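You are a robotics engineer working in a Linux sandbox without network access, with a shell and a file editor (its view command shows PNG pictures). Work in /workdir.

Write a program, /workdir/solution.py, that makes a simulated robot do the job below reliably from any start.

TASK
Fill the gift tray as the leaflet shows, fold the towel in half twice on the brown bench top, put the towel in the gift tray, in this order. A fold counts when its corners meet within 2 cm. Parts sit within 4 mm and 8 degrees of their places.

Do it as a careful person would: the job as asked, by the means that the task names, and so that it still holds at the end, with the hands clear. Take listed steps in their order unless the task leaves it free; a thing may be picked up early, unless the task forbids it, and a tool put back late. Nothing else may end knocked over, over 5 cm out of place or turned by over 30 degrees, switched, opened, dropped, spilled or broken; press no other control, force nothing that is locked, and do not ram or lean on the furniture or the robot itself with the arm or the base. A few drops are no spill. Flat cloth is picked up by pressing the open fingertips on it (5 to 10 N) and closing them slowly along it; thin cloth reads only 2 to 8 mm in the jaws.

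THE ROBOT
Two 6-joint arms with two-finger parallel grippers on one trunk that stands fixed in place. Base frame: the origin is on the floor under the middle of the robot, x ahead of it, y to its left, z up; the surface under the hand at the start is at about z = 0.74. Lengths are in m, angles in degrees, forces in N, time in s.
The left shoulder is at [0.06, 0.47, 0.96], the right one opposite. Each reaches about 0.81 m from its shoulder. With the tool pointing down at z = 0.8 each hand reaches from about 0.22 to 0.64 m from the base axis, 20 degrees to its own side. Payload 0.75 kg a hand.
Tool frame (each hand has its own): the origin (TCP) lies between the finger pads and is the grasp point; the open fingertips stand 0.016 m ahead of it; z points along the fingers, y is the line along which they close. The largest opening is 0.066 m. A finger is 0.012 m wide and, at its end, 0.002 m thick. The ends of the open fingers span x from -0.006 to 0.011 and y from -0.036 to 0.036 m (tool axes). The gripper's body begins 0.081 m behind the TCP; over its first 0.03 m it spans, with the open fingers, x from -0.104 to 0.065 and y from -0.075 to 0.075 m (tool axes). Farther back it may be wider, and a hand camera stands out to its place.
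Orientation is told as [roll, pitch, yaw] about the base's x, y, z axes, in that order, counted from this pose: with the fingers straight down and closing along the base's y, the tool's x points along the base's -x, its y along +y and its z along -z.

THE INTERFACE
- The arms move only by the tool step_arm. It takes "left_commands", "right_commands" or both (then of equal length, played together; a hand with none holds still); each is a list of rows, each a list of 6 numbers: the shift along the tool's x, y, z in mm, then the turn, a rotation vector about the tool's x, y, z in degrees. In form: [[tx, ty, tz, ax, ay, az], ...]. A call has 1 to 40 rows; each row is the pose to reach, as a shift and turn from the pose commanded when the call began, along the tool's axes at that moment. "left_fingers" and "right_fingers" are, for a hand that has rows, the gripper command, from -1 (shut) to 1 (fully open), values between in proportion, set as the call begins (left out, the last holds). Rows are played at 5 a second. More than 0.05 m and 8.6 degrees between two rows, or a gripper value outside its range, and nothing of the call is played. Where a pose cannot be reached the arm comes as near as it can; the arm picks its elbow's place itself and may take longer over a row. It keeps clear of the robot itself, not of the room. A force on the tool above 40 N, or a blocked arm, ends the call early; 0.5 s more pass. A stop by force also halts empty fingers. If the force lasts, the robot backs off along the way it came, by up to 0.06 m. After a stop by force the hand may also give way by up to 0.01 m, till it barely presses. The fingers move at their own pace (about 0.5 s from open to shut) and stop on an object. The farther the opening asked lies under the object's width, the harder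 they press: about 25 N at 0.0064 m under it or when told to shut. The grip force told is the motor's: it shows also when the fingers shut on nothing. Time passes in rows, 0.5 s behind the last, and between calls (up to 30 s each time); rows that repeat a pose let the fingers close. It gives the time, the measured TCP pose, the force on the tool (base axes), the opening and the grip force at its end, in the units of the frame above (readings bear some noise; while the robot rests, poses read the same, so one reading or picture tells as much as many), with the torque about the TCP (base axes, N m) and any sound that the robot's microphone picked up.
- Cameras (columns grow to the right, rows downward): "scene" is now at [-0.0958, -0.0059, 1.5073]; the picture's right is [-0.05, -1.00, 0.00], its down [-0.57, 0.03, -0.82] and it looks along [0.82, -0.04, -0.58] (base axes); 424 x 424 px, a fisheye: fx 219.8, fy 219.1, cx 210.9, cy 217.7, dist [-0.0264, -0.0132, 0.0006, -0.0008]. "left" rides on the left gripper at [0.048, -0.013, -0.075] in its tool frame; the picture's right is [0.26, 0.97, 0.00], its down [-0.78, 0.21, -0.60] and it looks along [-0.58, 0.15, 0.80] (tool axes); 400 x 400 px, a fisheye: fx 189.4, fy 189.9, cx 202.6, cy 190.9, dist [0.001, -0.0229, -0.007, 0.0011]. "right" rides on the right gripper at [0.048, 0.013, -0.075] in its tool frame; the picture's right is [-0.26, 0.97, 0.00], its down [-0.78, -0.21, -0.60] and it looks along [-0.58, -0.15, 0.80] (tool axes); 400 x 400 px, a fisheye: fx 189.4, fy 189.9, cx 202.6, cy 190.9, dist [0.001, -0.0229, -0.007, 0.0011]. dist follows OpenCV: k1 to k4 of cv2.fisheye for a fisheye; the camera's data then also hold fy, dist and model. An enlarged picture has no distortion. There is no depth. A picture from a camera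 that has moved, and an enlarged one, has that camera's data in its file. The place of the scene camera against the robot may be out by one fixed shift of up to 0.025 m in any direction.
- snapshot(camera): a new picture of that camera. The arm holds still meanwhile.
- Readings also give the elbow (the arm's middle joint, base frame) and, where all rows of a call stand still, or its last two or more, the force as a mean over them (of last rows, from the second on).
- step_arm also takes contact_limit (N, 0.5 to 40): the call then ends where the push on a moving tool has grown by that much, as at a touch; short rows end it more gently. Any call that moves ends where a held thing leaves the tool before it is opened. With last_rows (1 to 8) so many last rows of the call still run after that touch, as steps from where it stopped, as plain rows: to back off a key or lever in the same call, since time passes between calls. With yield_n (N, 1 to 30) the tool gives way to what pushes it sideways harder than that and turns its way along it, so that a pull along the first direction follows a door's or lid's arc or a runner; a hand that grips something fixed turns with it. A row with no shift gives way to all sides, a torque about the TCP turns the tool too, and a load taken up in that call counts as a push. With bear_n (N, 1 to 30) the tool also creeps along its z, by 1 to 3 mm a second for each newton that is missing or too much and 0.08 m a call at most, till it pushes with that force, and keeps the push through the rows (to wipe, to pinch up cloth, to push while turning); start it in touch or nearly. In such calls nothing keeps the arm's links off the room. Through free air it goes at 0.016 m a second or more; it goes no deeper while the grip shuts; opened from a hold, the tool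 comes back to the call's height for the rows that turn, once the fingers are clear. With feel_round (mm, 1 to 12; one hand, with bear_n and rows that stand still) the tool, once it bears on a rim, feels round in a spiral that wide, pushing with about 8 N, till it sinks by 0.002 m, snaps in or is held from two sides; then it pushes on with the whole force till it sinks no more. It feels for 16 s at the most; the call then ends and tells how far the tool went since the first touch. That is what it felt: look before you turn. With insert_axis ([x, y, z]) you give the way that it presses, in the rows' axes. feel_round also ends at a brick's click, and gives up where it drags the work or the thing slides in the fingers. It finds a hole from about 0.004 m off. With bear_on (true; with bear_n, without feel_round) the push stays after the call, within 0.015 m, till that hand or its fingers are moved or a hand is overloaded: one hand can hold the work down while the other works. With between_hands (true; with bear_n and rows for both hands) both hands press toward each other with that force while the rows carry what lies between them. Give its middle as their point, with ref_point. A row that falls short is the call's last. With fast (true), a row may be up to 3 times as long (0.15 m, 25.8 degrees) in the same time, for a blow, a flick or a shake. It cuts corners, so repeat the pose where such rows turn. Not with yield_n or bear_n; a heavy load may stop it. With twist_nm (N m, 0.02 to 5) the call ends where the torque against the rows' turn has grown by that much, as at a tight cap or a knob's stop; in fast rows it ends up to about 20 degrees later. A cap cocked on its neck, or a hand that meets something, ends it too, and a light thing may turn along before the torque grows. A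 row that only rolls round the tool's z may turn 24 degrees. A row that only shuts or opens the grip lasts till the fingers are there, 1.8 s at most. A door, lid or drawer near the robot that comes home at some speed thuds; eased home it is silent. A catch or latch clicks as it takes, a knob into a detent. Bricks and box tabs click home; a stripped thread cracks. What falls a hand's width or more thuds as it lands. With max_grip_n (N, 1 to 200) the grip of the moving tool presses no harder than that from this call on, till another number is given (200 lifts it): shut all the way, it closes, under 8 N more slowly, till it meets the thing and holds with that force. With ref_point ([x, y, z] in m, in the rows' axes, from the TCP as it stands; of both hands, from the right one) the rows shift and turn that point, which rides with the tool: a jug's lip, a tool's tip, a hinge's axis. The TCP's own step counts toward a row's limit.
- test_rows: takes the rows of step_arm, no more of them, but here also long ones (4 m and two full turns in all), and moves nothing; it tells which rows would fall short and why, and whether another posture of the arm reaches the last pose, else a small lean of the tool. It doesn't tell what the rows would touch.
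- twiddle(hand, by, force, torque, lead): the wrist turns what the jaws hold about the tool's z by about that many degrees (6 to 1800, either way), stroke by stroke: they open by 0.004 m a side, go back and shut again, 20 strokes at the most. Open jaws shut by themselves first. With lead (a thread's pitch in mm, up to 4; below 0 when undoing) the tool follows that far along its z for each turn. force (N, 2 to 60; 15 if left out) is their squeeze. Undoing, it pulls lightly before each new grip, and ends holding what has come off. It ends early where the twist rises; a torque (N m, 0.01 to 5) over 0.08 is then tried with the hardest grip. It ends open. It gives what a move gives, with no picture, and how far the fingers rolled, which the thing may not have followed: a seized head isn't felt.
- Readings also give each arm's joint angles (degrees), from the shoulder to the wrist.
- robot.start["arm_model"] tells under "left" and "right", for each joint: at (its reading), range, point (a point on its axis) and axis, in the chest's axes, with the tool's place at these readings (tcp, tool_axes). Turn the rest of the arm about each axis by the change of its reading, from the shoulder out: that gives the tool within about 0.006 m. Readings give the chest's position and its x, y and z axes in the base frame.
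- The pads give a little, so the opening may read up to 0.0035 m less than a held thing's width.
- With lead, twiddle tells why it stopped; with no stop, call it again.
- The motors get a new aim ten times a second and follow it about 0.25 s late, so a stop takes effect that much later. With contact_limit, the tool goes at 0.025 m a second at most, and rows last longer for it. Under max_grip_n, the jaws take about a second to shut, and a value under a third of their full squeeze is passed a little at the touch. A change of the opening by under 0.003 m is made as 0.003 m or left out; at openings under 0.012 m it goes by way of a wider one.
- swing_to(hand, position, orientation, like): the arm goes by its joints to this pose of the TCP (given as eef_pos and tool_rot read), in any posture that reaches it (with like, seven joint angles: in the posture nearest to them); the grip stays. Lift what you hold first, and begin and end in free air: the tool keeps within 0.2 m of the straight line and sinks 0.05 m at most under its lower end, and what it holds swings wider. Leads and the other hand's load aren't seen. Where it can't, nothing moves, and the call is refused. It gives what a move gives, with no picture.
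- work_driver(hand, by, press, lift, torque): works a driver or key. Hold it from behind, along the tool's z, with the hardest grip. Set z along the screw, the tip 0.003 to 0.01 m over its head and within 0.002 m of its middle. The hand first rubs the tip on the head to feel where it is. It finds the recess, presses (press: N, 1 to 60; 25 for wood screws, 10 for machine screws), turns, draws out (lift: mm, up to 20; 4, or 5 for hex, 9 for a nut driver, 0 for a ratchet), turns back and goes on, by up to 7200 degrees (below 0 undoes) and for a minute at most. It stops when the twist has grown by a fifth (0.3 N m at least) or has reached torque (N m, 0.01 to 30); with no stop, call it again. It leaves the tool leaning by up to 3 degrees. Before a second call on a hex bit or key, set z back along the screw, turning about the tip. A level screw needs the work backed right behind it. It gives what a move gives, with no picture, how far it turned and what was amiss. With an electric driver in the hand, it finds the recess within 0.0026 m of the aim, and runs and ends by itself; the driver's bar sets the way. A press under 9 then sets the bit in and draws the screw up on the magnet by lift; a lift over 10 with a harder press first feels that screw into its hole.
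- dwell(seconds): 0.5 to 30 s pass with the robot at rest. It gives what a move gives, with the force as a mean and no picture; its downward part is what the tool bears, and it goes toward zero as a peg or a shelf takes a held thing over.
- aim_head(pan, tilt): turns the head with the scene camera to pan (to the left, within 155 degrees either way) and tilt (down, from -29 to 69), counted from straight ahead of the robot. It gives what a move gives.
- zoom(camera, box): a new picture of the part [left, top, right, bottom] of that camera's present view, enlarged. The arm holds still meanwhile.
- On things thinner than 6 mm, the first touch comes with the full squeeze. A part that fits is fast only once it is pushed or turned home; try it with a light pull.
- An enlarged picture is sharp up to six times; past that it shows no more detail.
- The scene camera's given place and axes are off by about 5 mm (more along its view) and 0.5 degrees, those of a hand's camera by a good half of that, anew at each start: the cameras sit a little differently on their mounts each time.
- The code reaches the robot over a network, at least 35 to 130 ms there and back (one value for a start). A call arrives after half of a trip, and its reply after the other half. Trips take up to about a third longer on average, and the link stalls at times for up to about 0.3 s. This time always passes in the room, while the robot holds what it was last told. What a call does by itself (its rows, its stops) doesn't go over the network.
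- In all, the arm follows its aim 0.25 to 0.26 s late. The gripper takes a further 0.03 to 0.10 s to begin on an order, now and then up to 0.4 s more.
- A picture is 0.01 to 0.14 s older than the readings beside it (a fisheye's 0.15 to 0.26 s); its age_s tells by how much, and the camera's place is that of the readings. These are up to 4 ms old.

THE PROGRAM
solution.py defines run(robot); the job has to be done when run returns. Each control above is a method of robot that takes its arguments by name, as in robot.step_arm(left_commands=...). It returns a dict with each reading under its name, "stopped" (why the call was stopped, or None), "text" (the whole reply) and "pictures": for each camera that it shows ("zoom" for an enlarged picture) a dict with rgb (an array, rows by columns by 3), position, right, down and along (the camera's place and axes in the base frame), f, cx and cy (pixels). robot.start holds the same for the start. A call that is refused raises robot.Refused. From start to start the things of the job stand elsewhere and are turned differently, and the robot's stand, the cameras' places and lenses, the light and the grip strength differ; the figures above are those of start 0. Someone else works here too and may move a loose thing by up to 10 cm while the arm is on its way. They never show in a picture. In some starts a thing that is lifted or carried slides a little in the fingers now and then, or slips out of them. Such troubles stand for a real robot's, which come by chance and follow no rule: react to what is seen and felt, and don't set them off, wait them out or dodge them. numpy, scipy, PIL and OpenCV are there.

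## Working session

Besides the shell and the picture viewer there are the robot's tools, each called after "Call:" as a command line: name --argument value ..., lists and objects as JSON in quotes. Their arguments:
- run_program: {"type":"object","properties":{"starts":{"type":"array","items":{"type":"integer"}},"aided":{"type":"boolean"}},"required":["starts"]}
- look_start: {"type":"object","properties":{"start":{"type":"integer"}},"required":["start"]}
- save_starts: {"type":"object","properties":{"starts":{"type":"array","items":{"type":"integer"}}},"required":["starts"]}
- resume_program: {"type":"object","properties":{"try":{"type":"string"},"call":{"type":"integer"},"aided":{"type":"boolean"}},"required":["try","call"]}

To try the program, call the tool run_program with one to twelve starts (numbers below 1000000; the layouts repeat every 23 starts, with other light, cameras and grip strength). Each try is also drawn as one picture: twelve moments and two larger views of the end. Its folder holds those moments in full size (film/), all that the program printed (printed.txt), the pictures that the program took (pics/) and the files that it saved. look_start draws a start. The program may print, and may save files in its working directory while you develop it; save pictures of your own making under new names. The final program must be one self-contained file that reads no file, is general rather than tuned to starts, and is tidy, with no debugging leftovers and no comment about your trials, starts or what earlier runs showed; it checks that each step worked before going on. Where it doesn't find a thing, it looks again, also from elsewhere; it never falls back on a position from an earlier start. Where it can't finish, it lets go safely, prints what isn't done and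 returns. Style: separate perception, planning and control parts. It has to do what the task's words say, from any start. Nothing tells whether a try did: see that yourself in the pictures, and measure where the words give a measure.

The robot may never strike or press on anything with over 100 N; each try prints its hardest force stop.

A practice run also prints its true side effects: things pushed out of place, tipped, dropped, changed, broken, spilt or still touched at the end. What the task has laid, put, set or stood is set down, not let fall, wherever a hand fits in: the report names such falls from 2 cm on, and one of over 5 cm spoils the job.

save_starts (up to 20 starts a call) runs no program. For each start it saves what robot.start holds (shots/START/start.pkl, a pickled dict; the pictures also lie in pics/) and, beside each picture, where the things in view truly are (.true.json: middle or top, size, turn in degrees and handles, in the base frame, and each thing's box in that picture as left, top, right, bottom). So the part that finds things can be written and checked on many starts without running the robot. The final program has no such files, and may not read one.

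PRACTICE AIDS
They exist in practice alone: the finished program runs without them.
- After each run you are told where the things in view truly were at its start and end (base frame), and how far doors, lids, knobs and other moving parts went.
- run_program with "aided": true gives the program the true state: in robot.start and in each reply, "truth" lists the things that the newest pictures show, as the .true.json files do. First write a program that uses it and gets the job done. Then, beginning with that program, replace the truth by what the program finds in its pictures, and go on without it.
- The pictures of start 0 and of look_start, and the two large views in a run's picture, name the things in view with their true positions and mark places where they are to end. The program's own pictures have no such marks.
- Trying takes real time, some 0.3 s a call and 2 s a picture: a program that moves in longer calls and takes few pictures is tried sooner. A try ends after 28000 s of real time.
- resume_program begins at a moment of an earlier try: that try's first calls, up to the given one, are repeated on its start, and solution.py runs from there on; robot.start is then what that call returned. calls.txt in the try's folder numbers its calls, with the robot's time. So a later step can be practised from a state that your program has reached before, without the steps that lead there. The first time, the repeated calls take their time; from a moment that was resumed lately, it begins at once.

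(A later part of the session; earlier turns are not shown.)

```bash
cd /workdir; cat src/60_control.py src/62_cloth_hands.py
```

```text
# ======================================================================================
# Control: soft arms with friction
# ======================================================================================

class Setback(Exception):
    """A step did not work out."""


class Defeat(Exception):
    """The job cannot be finished."""


def read_pose(readings, hand):
    turn = Rotation.from_euler("xyz", readings[f"{hand}_tool_rot"], degrees=True)
    return frame(readings[f"{hand}_eef_pos"], turn.as_matrix() @ TOOL_DOWN)


class Arms:
    """Moves the arms. Their commands run ahead by what gravity and friction will take back."""

    SLACK = np.radians([0.12, 0.72, 0.33, 0.14, 0.18, 0.12])
    MOST_BIAS = np.radians([0.4, 0.8, 0.7, 0.7, 0.7, 0.7])
    CALL_ROWS, LONGEST_STEP, WIDEST_TURN = 40, 0.047, np.radians(8.2)

    def __init__(self, robot, calibration):
        self.robot, self.calibration = robot, calibration
        self.readings = robot.start
        self.lead, self.bias = ({hand: np.zeros(6) for hand in HANDS} for _ in range(2))
        self.command = {hand: self.joints(hand) - self.sag(hand, self.joints(hand)) for hand in HANDS}
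        self.drag = 0.0

    def joints(self, hand):
        return CHAINS[hand].backward(read_pose(self.readings, hand))

    def tool(self, hand):
        return self.calibration.tool(hand, self.joints(hand))

    def opening(self, hand):
        return self.readings[f"{hand}_width"]

    def push(self, hand):
        """The upward force on the tool; the joints' friction shows in it too."""
        return self.readings[f"{hand}_force"][2]

    @staticmethod
    def sag(hand, joints):
        """How far the arm's own weight bends each joint."""
        chain = CHAINS[hand]
        elbow, wrist, tool = chain.links(joints)
        levers = (np.diff([chain.shoulder, elbow, wrist, apply(tool, [0.0, 0.0, -0.1])], axis=0)
                  @ heading(chain.sign * joints[0]))
        return np.radians([0.0, levers @ [2.4, 1.55, 0.8], levers @ [0.0, 1.75, 1.0], 0.0,
                           0.8 * levers[2], 0.0])

    def _learn(self, hand):
        """Splits how far the command leads an arm at rest into friction and a lasting bias."""
        joints = self.joints(hand)
        ahead = self.command[hand] + self.sag(hand, joints) - joints
        self.lead[hand] = np.clip(ahead - self.bias[hand], -self.SLACK, self.SLACK)
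        self.bias[hand] = np.clip(ahead - self.lead[hand], -self.MOST_BIAS, self.MOST_BIAS)

    def _aims(self, hand, path):
        aims, before = [], self.joints(hand)
        for joints in path:
            self.lead[hand] = np.clip(self.lead[hand] + 8 * (joints - before), -self.SLACK, self.SLACK)
            self.bias[hand] *= np.exp(-np.abs(joints - before).max() / 0.4)
            aims.append(joints - self.sag(hand, joints) + self.lead[hand] + self.bias[hand])
            before = joints
        return aims

    def swing(self, hand, pose):
        """Swings an arm to a pose in free air. From then on its command is known exactly."""
        joints = self.calibration.joints(hand, pose)
        aim = joints - self.sag(hand, joints)
        tool = CHAINS[hand].forward(aim)
        turn = Rotation.from_matrix(tool[:3, :3] @ TOOL_DOWN).as_euler("xyz", degrees=True)
        try:
            self.readings = self.robot.swing_to(hand=hand, position=tool[:3, 3].tolist(),
                                                orientation=turn.tolist())
        except self.robot.Refused:
            return
        self.command[hand] = self.joints(hand) if self.readings["stopped"] else aim
        self._learn(hand)

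    def _in_short_steps(self, aims):
        """The aims of each hand, with more put between where a step is too long."""
        ways = {hand: np.array([self.command[hand], *aims[hand]]) for hand in aims}
        steps = np.array([[difference(b, a) for a, b in itertools.pairwise(
            map(CHAINS[hand].forward, way))] for hand, way in ways.items()])
        counts = np.ceil(np.maximum(np.linalg.norm(steps[..., :3], axis=2) / self.LONGEST_STEP,
                                    np.linalg.norm(steps[..., 3:], axis=2) / self.WIDEST_TURN)
                         .max(0) + 1e-9).astype(int)
        return {hand: [a + (b - a) * share / count
                       for (a, b), count in zip(itertools.pairwise(way), counts)
                       for share in range(1, count + 1)] for hand, way in ways.items()}

    def _play(self, aims, openings, **options):
        aims = self._in_short_steps(aims)
        for hand, opening in openings.items():
            options[f"{hand}_fingers"] = float(np.clip(2 * opening / FULL_OPENING - 1, -1, 1))
        for at in range(0, len(next(iter(aims.values()))), self.CALL_ROWS):
            for hand, way in aims.items():
                origin = inverse(CHAINS[hand].forward(self.command[hand]))
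                rows = [origin @ CHAINS[hand].forward(aim) for aim in way[at:at + self.CALL_ROWS]]
                options[f"{hand}_commands"] = [
                    np.r_[1000 * row[:3, 3], np.degrees(rotation_vector(row[:3, :3]))].tolist()
                    for row in rows]
            try:
                self.readings = self.robot.step_arm(**options)
            except self.robot.Refused as refusal:
                raise Setback(f"a move was refused: {refusal}") from None
            trouble = self.readings["stopped"]
            for hand, way in aims.items():
                self.command[hand] = (self.joints(hand) if trouble or "bear_n" in options
                                      else way[:at + self.CALL_ROWS][-1])
            if trouble:
                raise Setback(f"the arm {trouble}")

    def follow(self, paths, openings=None, touching=False):
        """Takes each hand along its rows of joint angles, at the same time."""
        length = 1 + max(map(len, paths.values()))
        self._play({hand: self._aims(hand, [*path, *path[-1:] * (length - len(path))])
                    for hand, path in paths.items()}, openings or {})
        if not touching:
            for hand in paths:
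                self._learn(hand)

    def trace(self, paths, openings=None, touching=False):
        """Takes each hand along its rows of tool poses, at the same time."""
        self.follow({hand: [self.calibration.joints(hand, pose) for pose in path]
                     for hand, path in paths.items()}, openings, touching)

    def line(self, hand, pose, step=ROW_STEP, touching=False):
        self.trace({hand: pose_line(self.tool(hand), pose, step)}, touching=touching)

    def miss(self, hand, pose):
        """How far the tool is from a pose, a turn counting by its effect 5 cm away."""
        return float(np.linalg.norm(difference(pose, self.tool(hand)) * np.repeat([1.0, 0.05], 3)))

    def sink(self, hand, pose, heights, tolerance=0.0):
        """Lowers the tool toward a pose by slow steps, till it is within `tolerance` of above it.

        Steps that keep going down turn few joints back, so friction spoils them least.
        """
        self.drag = 0.0
        for height in heights:
            goal = shifted(pose, height * UP)
            self.line(hand, goal, max(0.002, 0.2 * self.miss(hand, goal)))
            self.drag = max(self.drag, self.push(hand))
            note("  sink", height, 1000 * difference(self.tool(hand), goal))
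            if np.linalg.norm((goal - self.tool(hand))[:2, 3]) < tolerance:
                break

    def feel_down(self, hand, pose, heights):
        """Goes on from `sink` by short steps till something bears the tool; returns its height."""
        for height in heights:
            self.line(hand, shifted(pose, height * UP), 0.003, touching=True)
            reached = (self.tool(hand) - pose)[2, 3]
            note("  feel", height, 1000 * difference(self.tool(hand), pose), self.push(hand), self.drag)
            if self.push(hand) > self.drag + 4.5 or reached > height + 0.006:
                break
        return reached

    def grip(self, openings, rows=3, **options):
        """Sets the openings of the hands while the arms stand still."""
        self._play({hand: [self.command[hand]] * rows for hand in openings}, openings, **options)


class ClothHands:
    """Pinches cloth up, carries it and lets it go."""

    def __init__(self, place):
        self.place, self.room, self.arms = place, place.room, place.arms

    def tips(self, hand):
        return tips_of(self.arms.tool(hand))

    def holds(self, hand):
        return 0.0012 < self.arms.opening(hand) < 0.03

    def pose(self, hand, hold):
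        pose = plan_hold(self.room, hand, hold)[0]
        if pose is None:
            raise Setback(f"the {hand} hand does not reach the towel")
        return pose

    def hover(self, hand, hold, opening, height):
        self.place.travel(hand, shifted(self.pose(hand, hold), height * UP), opening)

    def pinch(self, hand, hold, opening, thickness=0.0, roll=0.0, tolerance=0.006):
        """Presses the open fingertips on the cloth and shuts them along it.

        With a `roll`, the finger on the left of the ridge is the higher one.
        """
        axes = rotation(roll * heading(hold.ridge)) @ self.pose(hand, hold)[:3, :3]
        pose = on_tips(hold.point + opening / 2 * np.sin(roll) * UP, axes)
        pressing = {"bear_n": 6.5, "insert_axis": (axes.T @ -UP).tolist()}
        across = heading(hold.ridge + np.pi / 2)
        aim = shifted(pose, 0.002 * unit((CHAINS[hand].shoulder - hold.point) * [1.0, 1.0, 0.0]))
        self.arms.sink(hand, aim, (0.045 + thickness,))
        for _ in range(3):
            self.arms.sink(hand, aim, (0.022 + thickness, 0.008 + thickness))
            self.arms.grip({hand: opening}, 5, **pressing)
            drift = (self.arms.tool(hand) - pose)[:3, 3] @ across
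            note("  pressed", hand, 1000 * drift, 1000 * (self.tips(hand) - hold.point))
            if abs(drift) < tolerance:
                break
            self.arms.line(hand, shifted(self.arms.tool(hand), 0.03 * UP), 0.015)
            aim = shifted(aim, -0.8 * drift * across)
        self.arms.grip({hand: 0.0}, 7, max_grip_n=40, **pressing)
        note("  pinched", hand, self.arms.opening(hand), "tilt", np.degrees(np.arccos(-axes[2, 2])), "reach", np.degrees(self.room.reach(hand, pose)))
        self.arms.line(hand, shifted(self.arms.tool(hand), 0.012 * UP), 0.008)
        if not self.holds(hand):
            raise Setback(f"the {hand} hand did not get hold of the towel")

    def carry(self, keys, step=0.015):
        """Takes the hands through their holds."""
        paths = plan_sweep(self.room, {hand: self.arms.tool(hand) for hand in keys[0]}, keys, step)
        if paths is None:
            raise Setback("the hands cannot carry the towel that way")
        self.arms.trace(paths)
        note("  at", [(round(np.degrees(min(self.room.reach(h, p) for p in paths[h]))), self.arms.opening(h), (1000 * (self.tips(h) - [0, 0, BENCH_Z])).round().astype(int).tolist()) for h in paths])
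        if not all(map(self.holds, paths)):
            raise Setback("the towel slipped from the fingers")

    def shift(self, shifts, step):
        self.arms.trace({hand: pose_line(self.arms.tool(hand), shifted(self.arms.tool(hand), shift), step)
                         for hand, shift in shifts.items()})

    def let_go(self, hands, opening, strokes=None):
        """Opens the hands, strokes the cloth flat with them if asked to, and lifts them."""
        self.arms.grip(dict.fromkeys(hands, opening), 4)
        if strokes:
            self.shift(strokes, 0.008)
        self.shift(dict.fromkeys(hands, 0.07 * UP), 0.015)
```

```bash
cd /workdir; cat src/75_folding.py src/90_run.py src/99_dev.py; cat build.sh; cat exp/u2.py exp/u3.py
```

```text
# ======================================================================================
# The job: folding the towel and laying it in the tray
# ======================================================================================

class Folding:
    """Folds the towel in half twice."""

    def __init__(self, place):
        self.place, self.room, self.arms, self.eyes = place, place.room, place.arms, place.eyes
        self.hands = ClothHands(place)

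    def outline(self, around=None, height=0.004):
        """The towel's outline in a close view of these points, or of wherever it is."""
        if around is None:
            around = Outline(self.eyes.glance("scene")).points
        bounds = box_corners(np.min(around, axis=0) - [0.05, 0.05, 0], np.max(around, axis=0) + [0.05, 0.05, 0.02])
        outline = Outline(self.eyes.close_up("scene", bounds), height)
        check_towel()
        return outline

    def hem_at(self, site, height=0.004):
        """The short edge that lies about at a site, or None."""
        around = apply(site, box_corners([-0.04, -0.17, 0.0], [0.15, 0.17, 0.0]))
        hems = [hem for hem in self.outline(around, height).hems()
                if np.linalg.norm(hem.middle - site[:3, 3]) < 0.12
                and abs(wrap(hem.facing - yaw_of(site))) < 0.6]
        note("hem", [(h.start[:2] * 1000, h.end[:2] * 1000, round(h.length, 3), round(np.degrees(h.facing))) for h in hems])
        return hems[0] if hems else None

    def corner_near(self, hand, point, inward, height, doubt):
        """The corner that the hand's camera sees within `doubt` of a point."""
        self.hands.hover(hand, nip_hold(point, inward), NIP_OPENING, height)
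        corners = Outline(self.eyes.glance(hand), near=point).corners()
        note("corner", hand, point * 1000, np.degrees(inward), [(c.point[:2] * 1000, round(np.degrees(c.inward)), round(np.degrees(c.skew))) for c in corners])
        check_towel()
        corners = [corner for corner in corners if np.linalg.norm(corner.point - point) < doubt
                   and abs(wrap(corner.inward - inward)) < 0.8]
        if not corners:
            raise Setback("the towel's corner is not where it should be")
        return min(corners, key=lambda corner: np.linalg.norm(corner.point - point))

    def nip(self, hand, point, inward):
        corner = self.corner_near(hand, point, inward, 0.07, 0.025)
        self.hands.pinch(hand, nip_hold(corner.point, inward), NIP_OPENING, roll=NIP_ROLL)

    def take_hem(self, outline):
        """Takes a short edge by both its corners."""
        hems = outline.hems()
        note("hems", [(h.start[:2] * 1000, h.end[:2] * 1000, round(h.length, 3), round(np.degrees(h.facing))) for h in hems])
        if not hems:
            raise Setback("no short edge of the towel lies open")
        hem = hems[0]
        self.nip("left", hem.start, hem.facing - np.pi / 4)
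        drag = plan_drag(self.room, hem, hem.start + 0.25 * heading(hem.facing))
        self.hands.carry([{"left": drag}], 0.012)
        way = drag.ridge + np.pi / 4
        corner = self.corner_near("right", drag.at_height(0.0).point + 0.235 * heading(way),
                                  way + 0.7 * np.pi, 0.13, 0.1)
        self.nip("right", corner.point, corner.inward)

    def hang(self, site):
        """Lifts the towel by its short edge till it hangs free over the site."""
        left, right = map(self.hands.tips, HANDS)
        start = Hem(left, right).site
        start[2, 3] = BENCH_Z
        change = difference(site, start)
        keys = [hem_holds(nudged(start, share * change + [0, aside, 0, 0, 0, 0]), 0.0, height)
                for share, aside, height in ((0.0, 0.03, 0.12), (0.25, 0.05, 0.25), (0.6, 0.04, 0.38))]
        self.hands.carry([*keys, hem_holds(site, *HANGING)], 0.018)

    def lay_half(self, site):
        """Lays the lower half of the hanging towel on the bench. Returns the site of its edge."""
        aim = site
        hem = self.hem_at(site, 0.03)
        if hem is not None:
            aside = (site[:3, 3] - hem.middle) @ site[:3, 1]
            aim = shifted(site, aside * site[:3, 1])
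        self.hands.carry([hem_holds(nudged(aim, share * difference(site, aim)), *key)
                          for share, key in zip((0, 0, 0, 0.5, 1), (HANGING, *LAYING))])
        hem = self.hem_at(site)
        if hem is None:
            raise Setback("the towel's lower edge does not lie straight")
        note("site", site[:2, 3] * 1000, np.degrees(yaw_of(site)), "cost", square_cost(self.room, hem.site))
        return hem.site

    def fold_once(self, outline):
        site = plan_first_site(self.room, self.eyes.bench_edge)
        self.take_hem(outline)
        self.hang(site)
        site = self.lay_half(site)
        self.hands.carry([hem_holds(site, *RETURNING[0])])
        hem = self.hem_at(site)
        site = site if hem is None else hem.site
        self.hands.carry([hem_holds(site, *key) for key in RETURNING[1:]], 0.012)
        self.hands.let_go(HANDS, 0.014, {hand: 0.03 * unit(site[:3, :2] @ [-1.0, SIDE[hand]])
                                         for hand in HANDS})
        self.place.park(*HANDS)

    def pinch_middle(self, hand, square):
        """Pinches up the square's middle line at the edge from square[0] to square[1]."""
        inset, inward = (NEAR_INSET if hand == "right" else FAR_INSET), unit(square[2:].mean(0) - square[:2].mean(0))
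        ridge = bearing(-SIDE[hand] * inward)
        point = square[:2].mean(0) + inset * inward
        self.hands.hover(hand, Hold(point, ridge, True), 0.06, 0.11)
        outline = Outline(self.eyes.glance(hand), 0.014)
        sides = [outline.side(square[0] + 0.12 * inward, square[0], 0.045),
                 outline.side(square[1], square[1] + 0.12 * inward, 0.045)]
        edge = outline.side(square[0], square[1], 0.04)
        if edge is None or any(side is None for side in sides):
            raise Setback("the towel is not where it was")
        level = Line(edge.point + (inset - (hand == "left") * 0.008) * edge.inward, np.cross(inward, UP))
        ends = [level.crossing(side) for side in sides]
        note("middle", hand, point * 1000, np.mean(ends, axis=0) * 1000, np.linalg.norm(ends[0] - ends[1]))
        check_towel()
        self.hands.pinch(hand, Hold(np.mean(ends, axis=0), ridge, True), 0.06, 0.006, tolerance=0.003)

    def fold_again(self, square):
        self.pinch_middle("right", square)
        self.pinch_middle("left", np.roll(square, 2, axis=0))
        left, right = map(self.hands.tips, HANDS)
        start = levelled(frame((left + right) / 2, about_z(bearing(left - right) - np.pi / 2)))
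        half = np.linalg.norm(left - right) / 2 - 0.001
        site = plan_second_site(self.room, self.eyes.bench_edge, half)
        self.hands.carry([crease_holds(start, half, 0.0, 0.06)] + [
            crease_holds(nudged(start, share * difference(site, start)), half, *DOUBLING[0])
            for share in (0.0, 0.33, 0.67, 1.0)], 0.012)
        self.outline(apply(site, box_corners([0, -0.13, 0], [0.1, 0.13, 0.1])))
        self.hands.carry([crease_holds(site, half, *key) for key in DOUBLING[1:]], 0.012)
        self.hands.let_go(HANDS, 0.04)
        self.place.park(*HANDS)

    def run(self):
        self.place.park(*HANDS)
        self.fold_once(self.outline())
        square = self.outline(height=0.008).quadrangle()
        note("SQUARE", square[:, :2].ravel() * 1000, np.linalg.norm(square - np.roll(square, -1, axis=0), axis=1) * 1000)
        check_folds()
        self.fold_again(square)
        packet = self.outline(height=0.015).quadrangle()
        note("PACKET", packet[:, :2].ravel() * 1000, np.linalg.norm(packet - np.roll(packet, -1, axis=0), axis=1) * 1000)
        check_folds()


def run(robot):
    place = Workplace(robot)
    place.survey()
    check_all(place)
    Filling(place).run()
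    Folding(place).run()


# ---- development only ----
import pickle, traceback, time, zlib
np.set_printoptions(precision=1, suppress=True, linewidth=170)
DEV = {"log": [], "t": 0.0, "truth": {}}


def note(*a):
    print("[%d %.0fs]" % (len(DEV["log"]) - 1, DEV["t"]), *[round(float(x), 4) if isinstance(x, (float, np.floating)) else x for x in a], file=DEV.setdefault("file", None) or DEV.__setitem__("file", open("notes.txt", "w")) or DEV["file"], flush=True)


def print(*a, _print=print, **k):
    _print(*a, **k)
    if "file" not in k:
        note(*a)


def true_of(thing):
    t = DEV["truth"].get(getattr(thing, "name", "gift tray"))
    if t is None:
        return None
    return frame(np.array(t["centre"]) - thing.middle, about_z(np.radians(t["yaw"]))), t.get("tilt")


def check(thing, pose):
    t = true_of(thing)
    if t:
        note("   truth-est", getattr(thing, "name", "tray"), (apply(t[0], thing.middle) - apply(pose, thing.middle)) * 1000,
             "" if getattr(thing, "round", False) else round(np.degrees(wrap(yaw_of(t[0]) - yaw_of(pose), np.pi)), 1), "tilt", t[1])


def check_seat(part):
    t, tr = true_of(part), true_of(TRAY)
    if t and tr:
        d = inverse(tr[0] @ TRAY.seat(part)) @ t[0]
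        note("   true in seat", part.name, d[:3, 3] * 1000, "" if part.round else round(np.degrees(wrap(yaw_of(d), np.pi)), 1), "tilt", t[1])


def check_towel():
    t = DEV["truth"].get("towel")
    if t:
        note("   towel", (np.array(t["own_corners"]) * 1000 - [0, 0, 740]).round().astype(int).tolist())


def check_folds():
    t = DEV["truth"].get("towel")
    if t:
        c = np.array(t["own_corners"])[:, :2] * 1000
        note("   GAPS 14 23 | 12 34 13 24", [round(np.linalg.norm(c[a] - c[b])) for a, b in ((0, 3), (1, 2), (0, 1), (2, 3), (0, 2), (1, 3))], "open", t.get("lies_open"), "top", t.get("top_z"))


def check_all(place):
    for k, v in place.calibration.errors.items():
        note("calib", k, np.r_[np.degrees(v[:6]), v[6:12] * 1000, np.degrees(v[12:])] if len(v) > 6 else v * 1000)
    for thing, pose in place.room.poses.items():
        if thing is not LEAFLET:
            check(thing, pose)


class Logged:
    def __init__(self, robot):
        self.robot, self.start, self.Refused = robot, robot.start, robot.Refused
        self.keep("start", {}, robot.start)

    def keep(self, name, kw, r):
        DEV["t"] = r.get("time_s", DEV["t"])
        for t in r.get("truth") or []:
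            if "centre" in t:
                DEV["truth"][t["name"]] = t
        r = dict(r)
        r["pictures"] = {c: {**p, "rgb": cv2.imencode(".png", np.asarray(p["rgb"]))[1]} for c, p in r.get("pictures", {}).items()}
        if DEV.get("place"):
            r["errors"] = {k: v.copy() for k, v in DEV["place"].calibration.errors.items()}
            r["command"] = {k: v.copy() for k, v in DEV["place"].arms.command.items()}
            r["extra"] = copy.deepcopy(DEV.get("extra"))
            r["room"] = {getattr(k, "name", "tray"): v.copy() for k, v in DEV["place"].room.poses.items()}
        DEV["log"].append((name, kw, r))

    def __getattr__(self, name):
        def call(**kw):
            r = getattr(self.robot, name)(**kw)
            self.keep(name, copy.deepcopy(kw), r)
            return r
        return call


_init = Workplace.__init__


def _logged_init(self, robot):
    _init(self, robot)
    DEV["place"] = self


Workplace.__init__ = _logged_init
_run = run


def resumed(robot):
    state = RESUME[min(RESUME, key=lambda k: abs(k[0] - robot.start["time_s"]) + 1000 * np.abs(np.subtract(k[1], robot.start["left_eef_pos"])).sum())]
    DEV["log"][0][2]["base"] = state
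    robot.start = {**robot.start, "pictures": {c: robot.snapshot(camera=c)["pictures"][c] for c in ("scene", *HANDS)}}
    place = Workplace(robot)
    place.calibration.mounts, place.calibration.errors = state["mounts"], state["errors"]
    named = {"tray": TRAY, **{p.name: p for p in (*PARTS, LEAFLET)}}
    place.room.poses = {named[k]: v for k, v in state["room"].items() if k in named}
    place.eyes.balances = dict(state["balances"])
    if state.get("command"):
        place.arms.command = dict(state["command"])
        for hand in HANDS:
            place.arms._learn(hand)
    DEV["extra"] = state.get("extra") or {}
    place.eyes.bench_edge = spot_bench_edge(place.eyes.glance("scene"))
    return place


def run(robot):
    t0 = time.time()
    try:
        if robot.start["time_s"] > 1:
            experiment(resumed(Logged(robot)))
        else:
            _run(Logged(robot))
    except Exception:
        print(" | ".join(l.strip()[20:] if "File" in l else l for l in traceback.format_exc().splitlines() if "File" in l or not l.startswith(" "))[-300:])
    finally:
        note("real", time.time() - t0, "cpu", time.process_time())
        pickle.dump(DEV["log"], open("log.pkl", "wb"))
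cd /workdir && cat src/*.py "$@" > solution.py && python3 -c "import solution" && wc -l solution.py
rad = np.radians


def C():
    return np.array(DEV["truth"]["towel"]["own_corners"])


def peek(f, tag=""):
    f.eyes.close_up("scene", box_corners((0.27, -0.12, 0.74), (0.52, 0.2, 0.85)))
    c = C()
    note(tag, (c * 1000 - [0, 0, 740]).round().astype(int).tolist(), "tips", [(1000 * (f.hands.tips(h) - [0, 0, BENCH_Z])).round().astype(int).tolist() for h in HANDS], [f.arms.opening(h) for h in HANDS])


def lengths(f, tag):
    peek(f, tag)
    c, t = C(), f.hands.tips("right")
    u = unit((c[0] - c[1]) * [1, 1, 0])
    note("   left/right", ((c[[0, 3]] - t) @ u * 1000).round(), ((t - c[[1, 2]]) @ u * 1000).round())


def experiment(place):
    f = Folding(place)
    square = f.outline(height=0.008).quadrangle()
    f.pinch_middle("right", square)
    lengths(f, "near")
    f.pinch_middle("left", np.roll(square, 2, axis=0))
    lengths(f, "far")
    left, right = map(f.hands.tips, HANDS)
    start = levelled(frame((left + right) / 2, about_z(bearing(left - right) - np.pi / 2)))
    half = np.linalg.norm(left - right) / 2 - 0.001
    site = frame([0.40, 0.04, BENCH_Z])
    f.hands.carry([crease_holds(start, half, 0.0, 0.06)] + [
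        crease_holds(nudged(start, share * difference(site, start)), half, 0.0, 0.145)
        for share in (0.0, 0.33, 0.67, 1.0)], 0.012)
    peek(f, "hang")
    place.eyes.glance("right")
    place.eyes.glance("left")


def play(f, keys, y, half, step=0.012):
    ways = {h: [f.arms.tool(h)] + [on_tips(np.array([x, y + SIDE[h] * half, BENCH_Z + z]), about_x(-SIDE[h] * rad(12)) @ tool_axes(0, rad(lean), rad(90))) for x, z, lean in keys] for h in HANDS}
    legs = {hand: np.array([difference(b, a) for a, b in itertools.pairwise(way)]) for hand, way in ways.items()}
    marks = np.r_[0.0, np.cumsum(np.max([np.linalg.norm(leg[:, :3], axis=1) + 0.15 * np.linalg.norm(leg[:, 3:], axis=1) + 1e-6 for leg in legs.values()], axis=0))]
    stations = np.interp(eased(int(marks[-1] / step) + 2) * marks[-1], marks, np.arange(len(marks)))
    indices = np.minimum(stations.astype(int), len(keys) - 1)
    paths = {hand: [nudged(way[i], (s - i) * legs[hand][i]) for i, s in zip(indices, stations)] for hand, way in ways.items()}
    reach = [round(np.degrees(min(f.room.reach(h, p) for p in paths[h]))) for h in HANDS]
    gap = [round(1000 * min(f.room.arm_gap(h, f.room.calibration.joints(h, p), HAND_BODY) for p in paths[h])) for h in HANDS]
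    note("reach", reach, "gap", gap)
    assert min(reach) > 2 and min(gap) > 2
    f.arms.trace(paths)


def experiment(place):
    f = Folding(place)
    left, right = map(f.hands.tips, HANDS)
    y, half = 0.04, np.linalg.norm(left - right) / 2
    play(f, [(0.47, 0.145, 0)], y, half)
    peek(f, "hang")
    play(f, [(0.455, 0.10, 10), (0.42, 0.08, 25)], y, half)
    peek(f, "mid")
    play(f, [(0.37, 0.055, 40), (0.34, 0.04, 50)], y, half)
    peek(f, "low")
    play(f, [(0.30, 0.034, 52)], y, half)
    peek(f, "dragged")
    place.eyes.glance("right")
    f.arms.grip(dict.fromkeys(HANDS, 0.025), 4)
    peek(f, "open")
    f.hands.shift({h: -0.04 * f.arms.tool(h)[:3, 2] for h in HANDS}, 0.01)
    f.hands.shift(dict.fromkeys(HANDS, 0.07 * UP), 0.015)
    peek(f, "off")
    check_folds()
```

```bash
cd /workdir; cat src/50_planning.py src/65_looking.py
```

```text
# ======================================================================================
# Planning: free space, grasps and paths
# ======================================================================================

GRIP_POINT = np.array([0.003, 0.0, 0.004])
AMPLE = 0.085
ROW_STEP, ROW_TURN = 0.03, np.radians(7.0)
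PARKED = {hand: frame([0.28, 0.62 * SIDE[hand], 1.06], TOOL_DOWN) for hand in HANDS}


class Room:
    """What stands on the bench, and how far an arm stays from it."""

    def __init__(self, calibration):
        self.calibration = calibration
        self.poses = {}

    def changed(self, poses):
        """This room with some things moved, or gone where their pose is None."""
        room = Room(self.calibration)
        room.poses = {thing: pose for thing, pose in {**self.poses, **poses}.items()
                      if pose is not None}
        return room

    def gap(self, points, without=()):
        """The least distance from the things, the bench, the robot's stand and the next table."""
        x, y, z = points.T
        return min(self.thing_gap(points, without), z.min() - BENCH_Z,
                   np.maximum(x - 0.17, z - 0.80).min(), np.maximum(y + 0.72, z - 0.95).min())

    def thing_gap(self, points, without=()):
        """The least distance of the points from the things on the bench, AMPLE at the most."""
        gap = AMPLE
        for thing, pose in self.poses.items():
            if thing in without:
                continue
            low, high = apply(pose, thing.bounds).min(0), apply(pose, thing.bounds).max(0)
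            near = points[np.all((points > low - AMPLE) & (points < high + AMPLE), axis=1)]
            if len(near):
                gap = min(gap, thing.distance(apply(inverse(pose), near)).min())
        return float(gap)

    def reach(self, hand, tool):
        """How far the joints stay from their limits at this tool pose, in radians."""
        return CHAINS[hand].margin(self.calibration.joints(hand, tool))

    def arm_gap(self, hand, joints, shape, without=()):
        """The gap of an arm whose tool carries the points `shape`."""
        elbow, wrist, _ = CHAINS[hand].links(joints)
        tool = self.calibration.tool(hand, joints)
        spine = np.vstack([between(elbow, wrist, 6), between(wrist, apply(tool, [0, 0, -0.12]), 3)])
        return min(self.gap(apply(tool, shape), without), self.gap(spine, without) - WRIST_RADIUS)


def eased(count):
    """Shares of a way for `count` rows that start and end gently."""
    share = np.arange(1, count + 1) / count
    return share - 0.6 * np.sin(2 * np.pi * share) / (2 * np.pi)


def joint_line(hand, start, end, step=ROW_STEP):
    """Rows of joint angles that sweep from one posture to another."""
    poses = [CHAINS[hand].forward(start + share * (end - start)) for share in np.linspace(0, 1, 9)]
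    moves = np.array([difference(b, a) for a, b in itertools.pairwise(poses)])
    count = 8 * 1.6 * max(np.linalg.norm(moves[:, :3], axis=1).max() / (1.4 * step),
                          np.linalg.norm(moves[:, 3:], axis=1).max() / ROW_TURN)
    return [start + share * (end - start) for share in eased(max(1, int(np.ceil(count))))]


def pose_line(start, end, step=ROW_STEP):
    """Tool poses along the straight line from one to another."""
    change = difference(end, start)
    count = 1.6 * max(np.linalg.norm(change[:3]) / (1.4 * step), np.linalg.norm(change[3:]) / ROW_TURN)
    return [nudged(start, share * change) for share in eased(max(1, int(np.ceil(count))))]


def plan_travel(room, hand, start, end, shape, without=()):
    """Rows of joint angles from one posture to another that keep clear of things, or None."""
    chain = CHAINS[hand]

    def raised(joints, lift, pull):
        pose = chain.forward(joints)
        inward = unit((chain.shoulder - pose[:3, 3]) * [1.0, 1.0, 0.0])
        return chain.limited(chain.backward(shifted(pose, lift * UP + pull * inward)))

    def gap(joints):
        return room.arm_gap(hand, joints, shape, without)

    level = max(chain.forward(start)[2, 3], chain.forward(end)[2, 3])
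    ends = gap(start), gap(end)
    best, best_lack = None, 0.008
    for lift, pull in ((None, 0.0), (0.0, 0.0), (0.04, 0.0), (0.08, 0.0), (0.08, 0.06),
                       (0.13, 0.03), (0.13, 0.12), (0.2, 0.1)):
        vias = [] if lift is None else [
            raised(joints, level + lift - chain.forward(joints)[2, 3], pull)
            for joints in (start, end)]
        rows = [row for a, b in itertools.pairwise([start, *vias, end])
                for row in joint_line(hand, a, b)]
        tips = np.array([chain.forward(row)[:3, 3] for row in rows])
        wanted = np.min([np.full(len(rows), 0.03)] + [
            least - 0.001 + 0.15 * np.linalg.norm(tips - chain.forward(joints)[:3, 3], axis=1)
            for least, joints in zip(ends, (start, end))], axis=0)
        lack = max(need - gap(row) for need, row in zip(wanted, rows))
        if lack <= 0:
            return rows
        if lack < best_lack:
            best, best_lack = rows, lack
    return best


def plan_tray_views(room, hand, tray):
    """Tool poses, as different as may be, from which a hand's camera sees the tray."""
    middle = apply(tray, TRAY.middle)
    toward = bearing(middle - CHAINS[hand].shoulder)
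    mount = room.calibration.mount(hand)
    sight = unit([-0.35, 0.08 * SIDE[hand], 0.93])
    wishes = ((0, 0, 0), (0, 5, 85), (0, 5, -85), (40, 30, -30), (-40, 30, 30), (0, 35, 0))
    if hand == "left":
        wishes = ((0, 30, 0), (0, 45, 60), (0, 45, -60), (-25, 20, 10))
    poses = []
    for swing, tilt, spin in np.radians(wishes):
        for distance, lean in itertools.product((0.27, 0.32, 0.38, 0.45, 0.53), (0.0, 0.2, 0.4)):
            axes = tool_axes(toward + swing, tilt + lean, spin)
            pose = frame(middle - axes @ (distance * sight + mount[:3, 3]), axes)
            joints = room.calibration.joints(hand, pose)
            if room.reach(hand, pose) > 0.1 and room.arm_gap(
                    hand, joints, gripper_points(FULL_OPENING)) > 0.039:
                poses.append(pose)
                break
    return poses


@dataclass
class Transfer:
    """One way to carry a part. `grip` is the tool's pose in its frame as the jaws close."""
    part: Part
    hand: str
    grip: np.ndarray
    goal: np.ndarray
    cost: float
    final: bool = False


# The jaws' play on each side and the least gap from other things, when taking and when releasing.
TAKING, RELEASING = (0.010, 0.006), (0.0035, 0.003)
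RELEASE_HEIGHT = 0.002


def squared(part, grip):
    """The grip once the closing jaws have turned a box to face them."""
    skew = 0.0 if part.round else wrap(bearing(grip[:3, 1]), np.pi / 2)
    return frame(axes=about_z(-skew)) @ grip


def gripped(part, grip):
    """The part's pose in the tool's frame once the jaws have shut at this grip."""
    held = inverse(squared(part, grip))
    return shifted(held, [0.0, -apply(held, grip[2, 3] * UP)[1], 0.0])


def grip_width(part, grip):
    between_jaws = part.cloud[part.cloud[:, 2] > grip[2, 3] - 0.018]
    return float(np.ptp(between_jaws @ grip[:3, 1]))


def open_for(part, grip, play):
    return round(min(FULL_OPENING, grip_width(part, grip) + 2 * play), 3)


def hover_height(part, pose, tool):
    """How far over a grasp the fingertips are well above the part."""
    return max(0.04, apply(pose, part.cloud)[:, 2].max() + 0.035 - tool[2, 3])


def grasp_cost(room, hand, part, pose, grip, purpose):
    """The cost of lowering the hand to this grip on the part at `pose`; inf if it cannot."""
    play, least_gap = purpose
    tool = pose @ grip
    column = [shifted(tool, share * hover_height(part, pose, tool) * UP) for share in (0, 0.5, 1)]
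    postures = [room.calibration.joints(hand, each) for each in column[::2]]
    reach = min(map(CHAINS[hand].margin, postures))
    if reach < np.radians(3.0):
        return np.inf
    shape = gripper_points(open_for(part, grip, play))
    if part.distance(apply(grip, shape)).min() < 0.002:
        return np.inf
    gap = AMPLE
    for each in column:
        gap = min(gap, room.gap(apply(each, shape), [part]))
        if gap < least_gap:
            return np.inf
    return (0.2 * (2 * least_gap / min(gap, 0.02)) ** 2 + 0.5 * ramp(reach, 0.35, 0.05)
            + 0.05 * postures[0][5] ** 2 + 0.1 * postures[0][3] ** 2)


def plan_transfer(room, hand, part, goals, tilts, skews=(0,)):
    """The cheapest way for a hand to take the part and stand it at one of the goals, or None."""
    pose = room.poses[part]
    yaws = np.radians(np.arange(0, 360, 15) if part.round else
                      np.add.outer([0, 90, 180, 270], skews).ravel())
    best = None
    for tilt, height in itertools.product(np.radians(tilts), part.grips):
        cost = 1.5 * tilt ** 2 + 0.25 * (height > part.grips[0])
        if best is not None and cost + 0.1 > best.cost:
            continue
        grips = [frame(height * UP, tool_axes(yaw, tilt)) @ frame(-GRIP_POINT) for yaw in yaws]
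        takes = [(grasp_cost(room, hand, part, pose, grip, TAKING)
                  + 12 * max(0.0, grip_width(part, grip) - 2 * part.half.min())
                  + 4 * np.linalg.norm(difference(squared(part, grip), grip)[3:]), grip)
                 for grip in grips if grip_width(part, grip) < FULL_OPENING - 0.01]
        takes = sorted((take for take in takes if take[0] < np.inf), key=lambda take: take[0])
        for take_cost, grip in takes[:1 if part.round else 4]:
            for goal, turn in itertools.product(goals, yaws if part.round else (0.0, np.pi)):
                goal = goal @ frame(axes=about_z(turn))
                total = cost + take_cost + grasp_cost(
                    room, hand, part, shifted(goal, RELEASE_HEIGHT * UP), squared(part, grip),
                    RELEASING)
                if total < (np.inf if best is None else best.cost):
                    best = Transfer(part, hand, grip, goal, total)
    return best


def plan_insertion(room, part):
    """A transfer by the right hand straight into the part's pocket, or None."""
    seat = room.poses[TRAY] @ TRAY.seat(part)
    plan = plan_transfer(room, "right", part, [seat], (0, 10, -10, 20, -20, 30, 40))
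    return plan and dataclasses.replace(plan, final=True)


def plan_relay(room, part, spots):
    """A transfer by either hand to a free spot from where the part is easy to insert, or None."""
    start = room.poses[part][:3, 3]
    post = np.array([0.03, 0.06, 0.09])[:, None] * UP
    crowding = np.array([AMPLE - room.thing_gap(spot + post, [part]) for spot in spots])
    spans = {hand: np.linalg.norm((spots - CHAINS[hand].shoulder)[:, :2], axis=1) for hand in HANDS}
    ways = np.linalg.norm(spots - start, axis=1)
    turns = np.radians([0] if part.round else [0, 30, 60, 90, 120, 150])
    plans = []
    for hand in HANDS:
        drawback = (12 * crowding + 0.5 * ways + 10.0 * (ways < 0.08)
                    + 8 * np.maximum(spans["right"] - 0.5, 0) + 4 * np.maximum(spans[hand] - 0.55, 0))
        for _ in range(min(4, len(spots))):
            spot = spots[np.argmin(drawback)]
            drawback[np.linalg.norm(spots - spot, axis=1) < 0.06] += 100.0
            first = plan_transfer(room, hand, part, [frame(spot, about_z(turn)) for turn in turns],
                                  (0, 15, -15, 30, 40, 50, 60, 75, 90), (0, 12, -12, 24, -24))
            if first is None:
                continue
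            second = plan_insertion(room.changed({part: first.goal}), part)
            if second:
                plans.append(dataclasses.replace(first, cost=first.cost + second.cost))
                break
    return min(plans, key=lambda plan: plan.cost, default=None)


def plan_delivery(room, plan, spots):
    """A new goal for a part in the hand: its pocket if that was meant, else a free spot; or None."""
    part, hand, grip = plan.part, plan.hand, squared(plan.part, plan.grip)
    yaws = np.radians(np.arange(0, 360, 15))
    seat = room.poses[TRAY] @ TRAY.seat(part)
    goals = [(seat @ frame(axes=about_z(yaw)), True) for yaw in yaws[::1 if part.round else 12]
             if plan.final]
    spans = np.linalg.norm((spots - CHAINS["right"].shoulder)[:, :2], axis=1)
    goals += [(frame(spot, about_z(yaw)), False)
              for spot in spots[np.argsort(np.abs(spans - 0.45))[:200:8]] for yaw in yaws[::3]]
    plans = [Transfer(part, hand, grip, goal, 5.0 * (not final) + grasp_cost(
        room, hand, part, shifted(goal, RELEASE_HEIGHT * UP), grip, RELEASING), final)
        for goal, final in goals]
    return min((plan for plan in plans if plan.cost < np.inf), key=lambda plan: plan.cost,
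               default=None)


def plan_next(room, waiting, spots):
    """The next transfer. Parts that will be hard to reach in their turn are moved closer first."""
    seats = {part: room.poses[TRAY] @ TRAY.seat(part) for part in waiting}
    later = {part: room.changed({other: seats[other] for other in waiting[:index]})
             for index, part in enumerate(waiting)}
    direct = {part: plan_insertion(later[part], part) for part in waiting}
    awkward = [part for part in waiting if direct[part] is None or direct[part].cost > 3.0]
    for part in awkward:
        relay = plan_relay(room, part, spots)
        if relay and (direct[part] is None or relay.cost < direct[part].cost - 0.5):
            return relay
    for part in awkward:
        if direct[part] or part is not waiting[0] and plan_relay(later[part], part, spots):
            continue
        others = sorted((other for other in waiting if other is not part), key=lambda other:
                        np.linalg.norm((room.poses[other] - room.poses[part])[:3, 3]))
        for blockers in (*itertools.combinations(others[:4], 1), *itertools.combinations(others[:4], 2)):
            if plan_relay(room.changed(dict.fromkeys(blockers)), part, spots):
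                for blocker in blockers:
                    if relay := plan_relay(room, blocker, spots):
                        return relay
    return direct[waiting[0]]


# ======================================================================================
# Control: using the cameras
# ======================================================================================

class Eyes:
    """Takes pictures and keeps the room up to date with what they show."""

    def __init__(self, robot, arms, room):
        self.robot, self.arms, self.room = robot, arms, room
        self.calibration = room.calibration
        self.lenses, self.balances = dict(robot.start["pictures"]), {}
        self.bench_edge = 0.2

    def _view(self, camera, picture):
        view = View(picture, self.calibration.camera(camera, reported_pose(picture)),
                    self.balances.get(camera))
        pieces = []
        for hand in HANDS:
            joints, opening = self.arms.joints(hand), self.arms.opening(hand)
            tool = self.calibration.tool(hand, joints)
            if camera == hand:
                pieces += [apply(tool, piece) for piece in finger_pieces(opening)]
            else:
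                pieces += arm_pieces(hand, CHAINS[hand].backward(tool), opening)
        return view.without(pieces, 0.008 if camera == "scene" else 0.025)

    def glance(self, camera):
        """The camera's whole view, with the robot masked out."""
        picture = self.lenses[camera] = self.robot.snapshot(camera=camera)["pictures"][camera]
        view = self._view(camera, picture)
        self.balances.setdefault(camera, view.balance)
        return view

    def close_up(self, camera, points):
        """An enlarged view that holds these points."""
        pose = (self.calibration.camera(camera, reported_pose(self.lenses[camera]))
                if camera == "scene" else self.arms.tool(camera) @ self.calibration.mount(camera))
        wide = View(self.lenses[camera], pose)
        at = wide.project(points)
        half = np.clip(np.ptp(at, axis=0).max() / 2 + 3, wide.size[0] / 12, wide.size[0] / 3.5)
        middle = np.clip((at.min(0) + at.max(0)) / 2, half, wide.size - half - 1)
        box = np.round(np.r_[middle - half, middle + half]).astype(int).tolist()
        return self._view(camera, self.robot.zoom(camera=camera, box=box)["pictures"]["zoom"])

    def past_parts(self, view, target=None, beyond=None):
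        """The view without the parts, or without those that may hide the point `beyond`."""
        limit = np.inf if beyond is None else np.linalg.norm((beyond - view.eye)[:2])
        return view.without([piece for part in PARTS if part is not target and part in self.room.poses
                             and np.linalg.norm((self.room.poses[part][:3, 3] - view.eye)[:2]) < limit
                             for piece in placed(part, self.room.poses[part])], 0.004)

    def around(self, thing, margin):
        """Points that bound a thing and a margin round it."""
        corners = apply(self.room.poses[thing], thing.bounds)
        return np.vstack([corners + margin * way for way in circle(4)])

    def bench_spots(self, spacing):
        """Spots on the bench, outside the tray and in front of the leaflet."""
        spots = np.array(list(itertools.product(np.arange(self.bench_edge, 0.86, spacing),
                                                np.arange(-0.68, 0.55, spacing), [BENCH_Z])))
        keep = np.any(np.abs(apply(inverse(self.room.poses[TRAY]), spots)[:, :2])
                      > TRAY.HALF + 0.005, axis=1)
        if LEAFLET in self.room.poses:
            keep &= LEAFLET.distance(apply(inverse(self.room.poses[LEAFLET]), spots)) > 0.008
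        return spots[keep]

    def free_spots(self):
        """Spots where the scene camera sees bare bench all round."""
        view, spots = self.glance("scene"), self.bench_spots(0.02)
        ring = np.vstack([radius * circle(12) for radius in (0.02, 0.04, 0.055)])
        bare = sample(view.colour("brown") * view.open, view.project(spots[:, None] + ring))
        return spots[(bare.min(1) > 0.15) & (spots[:, 1] > -0.5)
                     & (spots[:, 0] > self.bench_edge + 0.055)]

    def find_tray(self):
        """Looks for the tray with the scene camera. Returns the close view and its free fit."""
        for _ in range(3):
            guess = spot_tray(self.past_parts(self.glance("scene")))
            if guess is not None:
                self.room.poses[TRAY] = guess
                view = self.past_parts(self.close_up("scene", self.around(TRAY, 0.02)))
                fit = sight_tray([view], guess, 0.015, 0.015)
                if fit is not None:
                    self.room.poses[TRAY] = fit_pose([view], TRAY, standing_at(levelled(fit.pose)),
                                                     [0.01, 0.01, 0.03]).pose
                    return view, fit
        raise Setback("the gift tray is not to be seen")

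    def follow_tray(self, view):
        """The tray's pose as a view shows it near its known place, or None."""
        known = self.room.poses[TRAY]
        fit = fit_pose([self.past_parts(view)], TRAY, lambda v: nudged(known, v),
                       [0.006, 0.006, 0.002, 0.005, 0.005, 0.02], reaches=(8, 5, 3, 2.5, 2.5))
        note("tray", fit.matched, fit.expected, 1000 * fit.values)
        if fit.support < 0.5 or fit.matched < 40:
            return None
        self.room.poses[TRAY] = levelled(fit.pose)
        return fit.pose

    def find_parts(self, view, parts, spots):
        """Looks for parts that stand at any of the spots. Returns those that it does not find."""
        for part in parts:
            self.room.poses.pop(part, None)
        missing, seen = list(parts), view
        while missing:
            fits = {part: fit for part in missing if (fit := spot_standing(seen, part, spots))}
            if not fits:
                break
            best = max(fit.support for fit in fits.values())
            for part, fit in fits.items():
                if fit.support >= min(best, 0.7):
                    note("found", part.name, fit.matched, fit.expected, fit.pose[:2, 3] * 1000)
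                    self.room.poses[part] = fit.pose
                    missing.remove(part)
            seen = self.past_parts(view)
        return missing

    def follow_part(self, view, part):
        """The pose, as a hand's camera sees it, of a part that stands near its known place; or None."""
        known = self.room.poses[part]
        view = self.past_parts(view, part, known[:3, 3])
        spread = np.array([0.005, 0.005, 0.003, 0.008, 0.008, 1e-6 if part.round else 0.08])

        def place(v):
            return nudged(known, v)

        fit = max((fit_pose([view], NearPart(part), place, spread, start, (8, 5, 4, 3, 2.5, 2.5))
                   for start in (None, search_pose(view, part, place, spread))),
                  key=lambda each: each.matched)
        note("follow", part.name, fit.matched, fit.expected, 1000 * fit.values)
        if fit.support < 0.5 or fit.matched < 25 or not shows_colour(view, part, fit.pose):
            return None
        self.room.poses[part] = levelled(fit.pose)
        return fit.pose

    def held_pose(self, view, hand, part, expected, measured):
        """The pose of a held part in the tool's frame, or None.

        An `expected` pose that was `measured` stands unless the part has clearly slid.
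        """
        tool, model = view.pose @ inverse(self.calibration.mount(hand)), NearPart(part)
        spread = np.array([0.002, 0.0015, 0.0015, 0.012, 0.012, 1e-6 if part.round else 0.04, 0.0])
        spread = spread * (0.2 if measured else 1.0) + [0, 0, 0, 0, 0, 0, 0.005]

        def place(v):
            return shifted(tool @ frame(v[:3], rotation(v[3:6])) @ expected, -v[6] * UP)

        fits = [fit_pose([view], model, place, spread, [0, 0, 0, 0, 0, 0, slide], (5, 4, 3, 2.5, 2.5))
                for slide in (0.0, 0.005, 0.01, 0.016)]
        best = max(fits, key=lambda fit: fit.support - 8 * abs(fit.values[6]))
        if measured and abs(best.values[6]) < 0.0015:
            best.pose = tool @ expected
        note("held", part.name, [(f.matched, f.expected) for f in fits], 1000 * best.values)
        return inverse(tool) @ best.pose if best.support > 0.35 and best.matched > 20 else None

    def is_seated(self, view, part):
        """Whether the view shows the part in its pocket; None if too little of it is in sight."""
        seat = self.room.poses[TRAY] @ TRAY.seat(part)
        fit = fit_pose([self.past_parts(view, part, seat[:3, 3])], UpperPart(part),
                       lambda v: nudged(seat, v), [0.002, 0.002, 0.003, 0.03, 0.03, 0.03])
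        note("seated", part.name, fit.matched, fit.expected, 1000 * fit.values)
        if fit.expected < 25:
            return None
        return fit.support > 0.45 and fit.values[2] < 0.007
```

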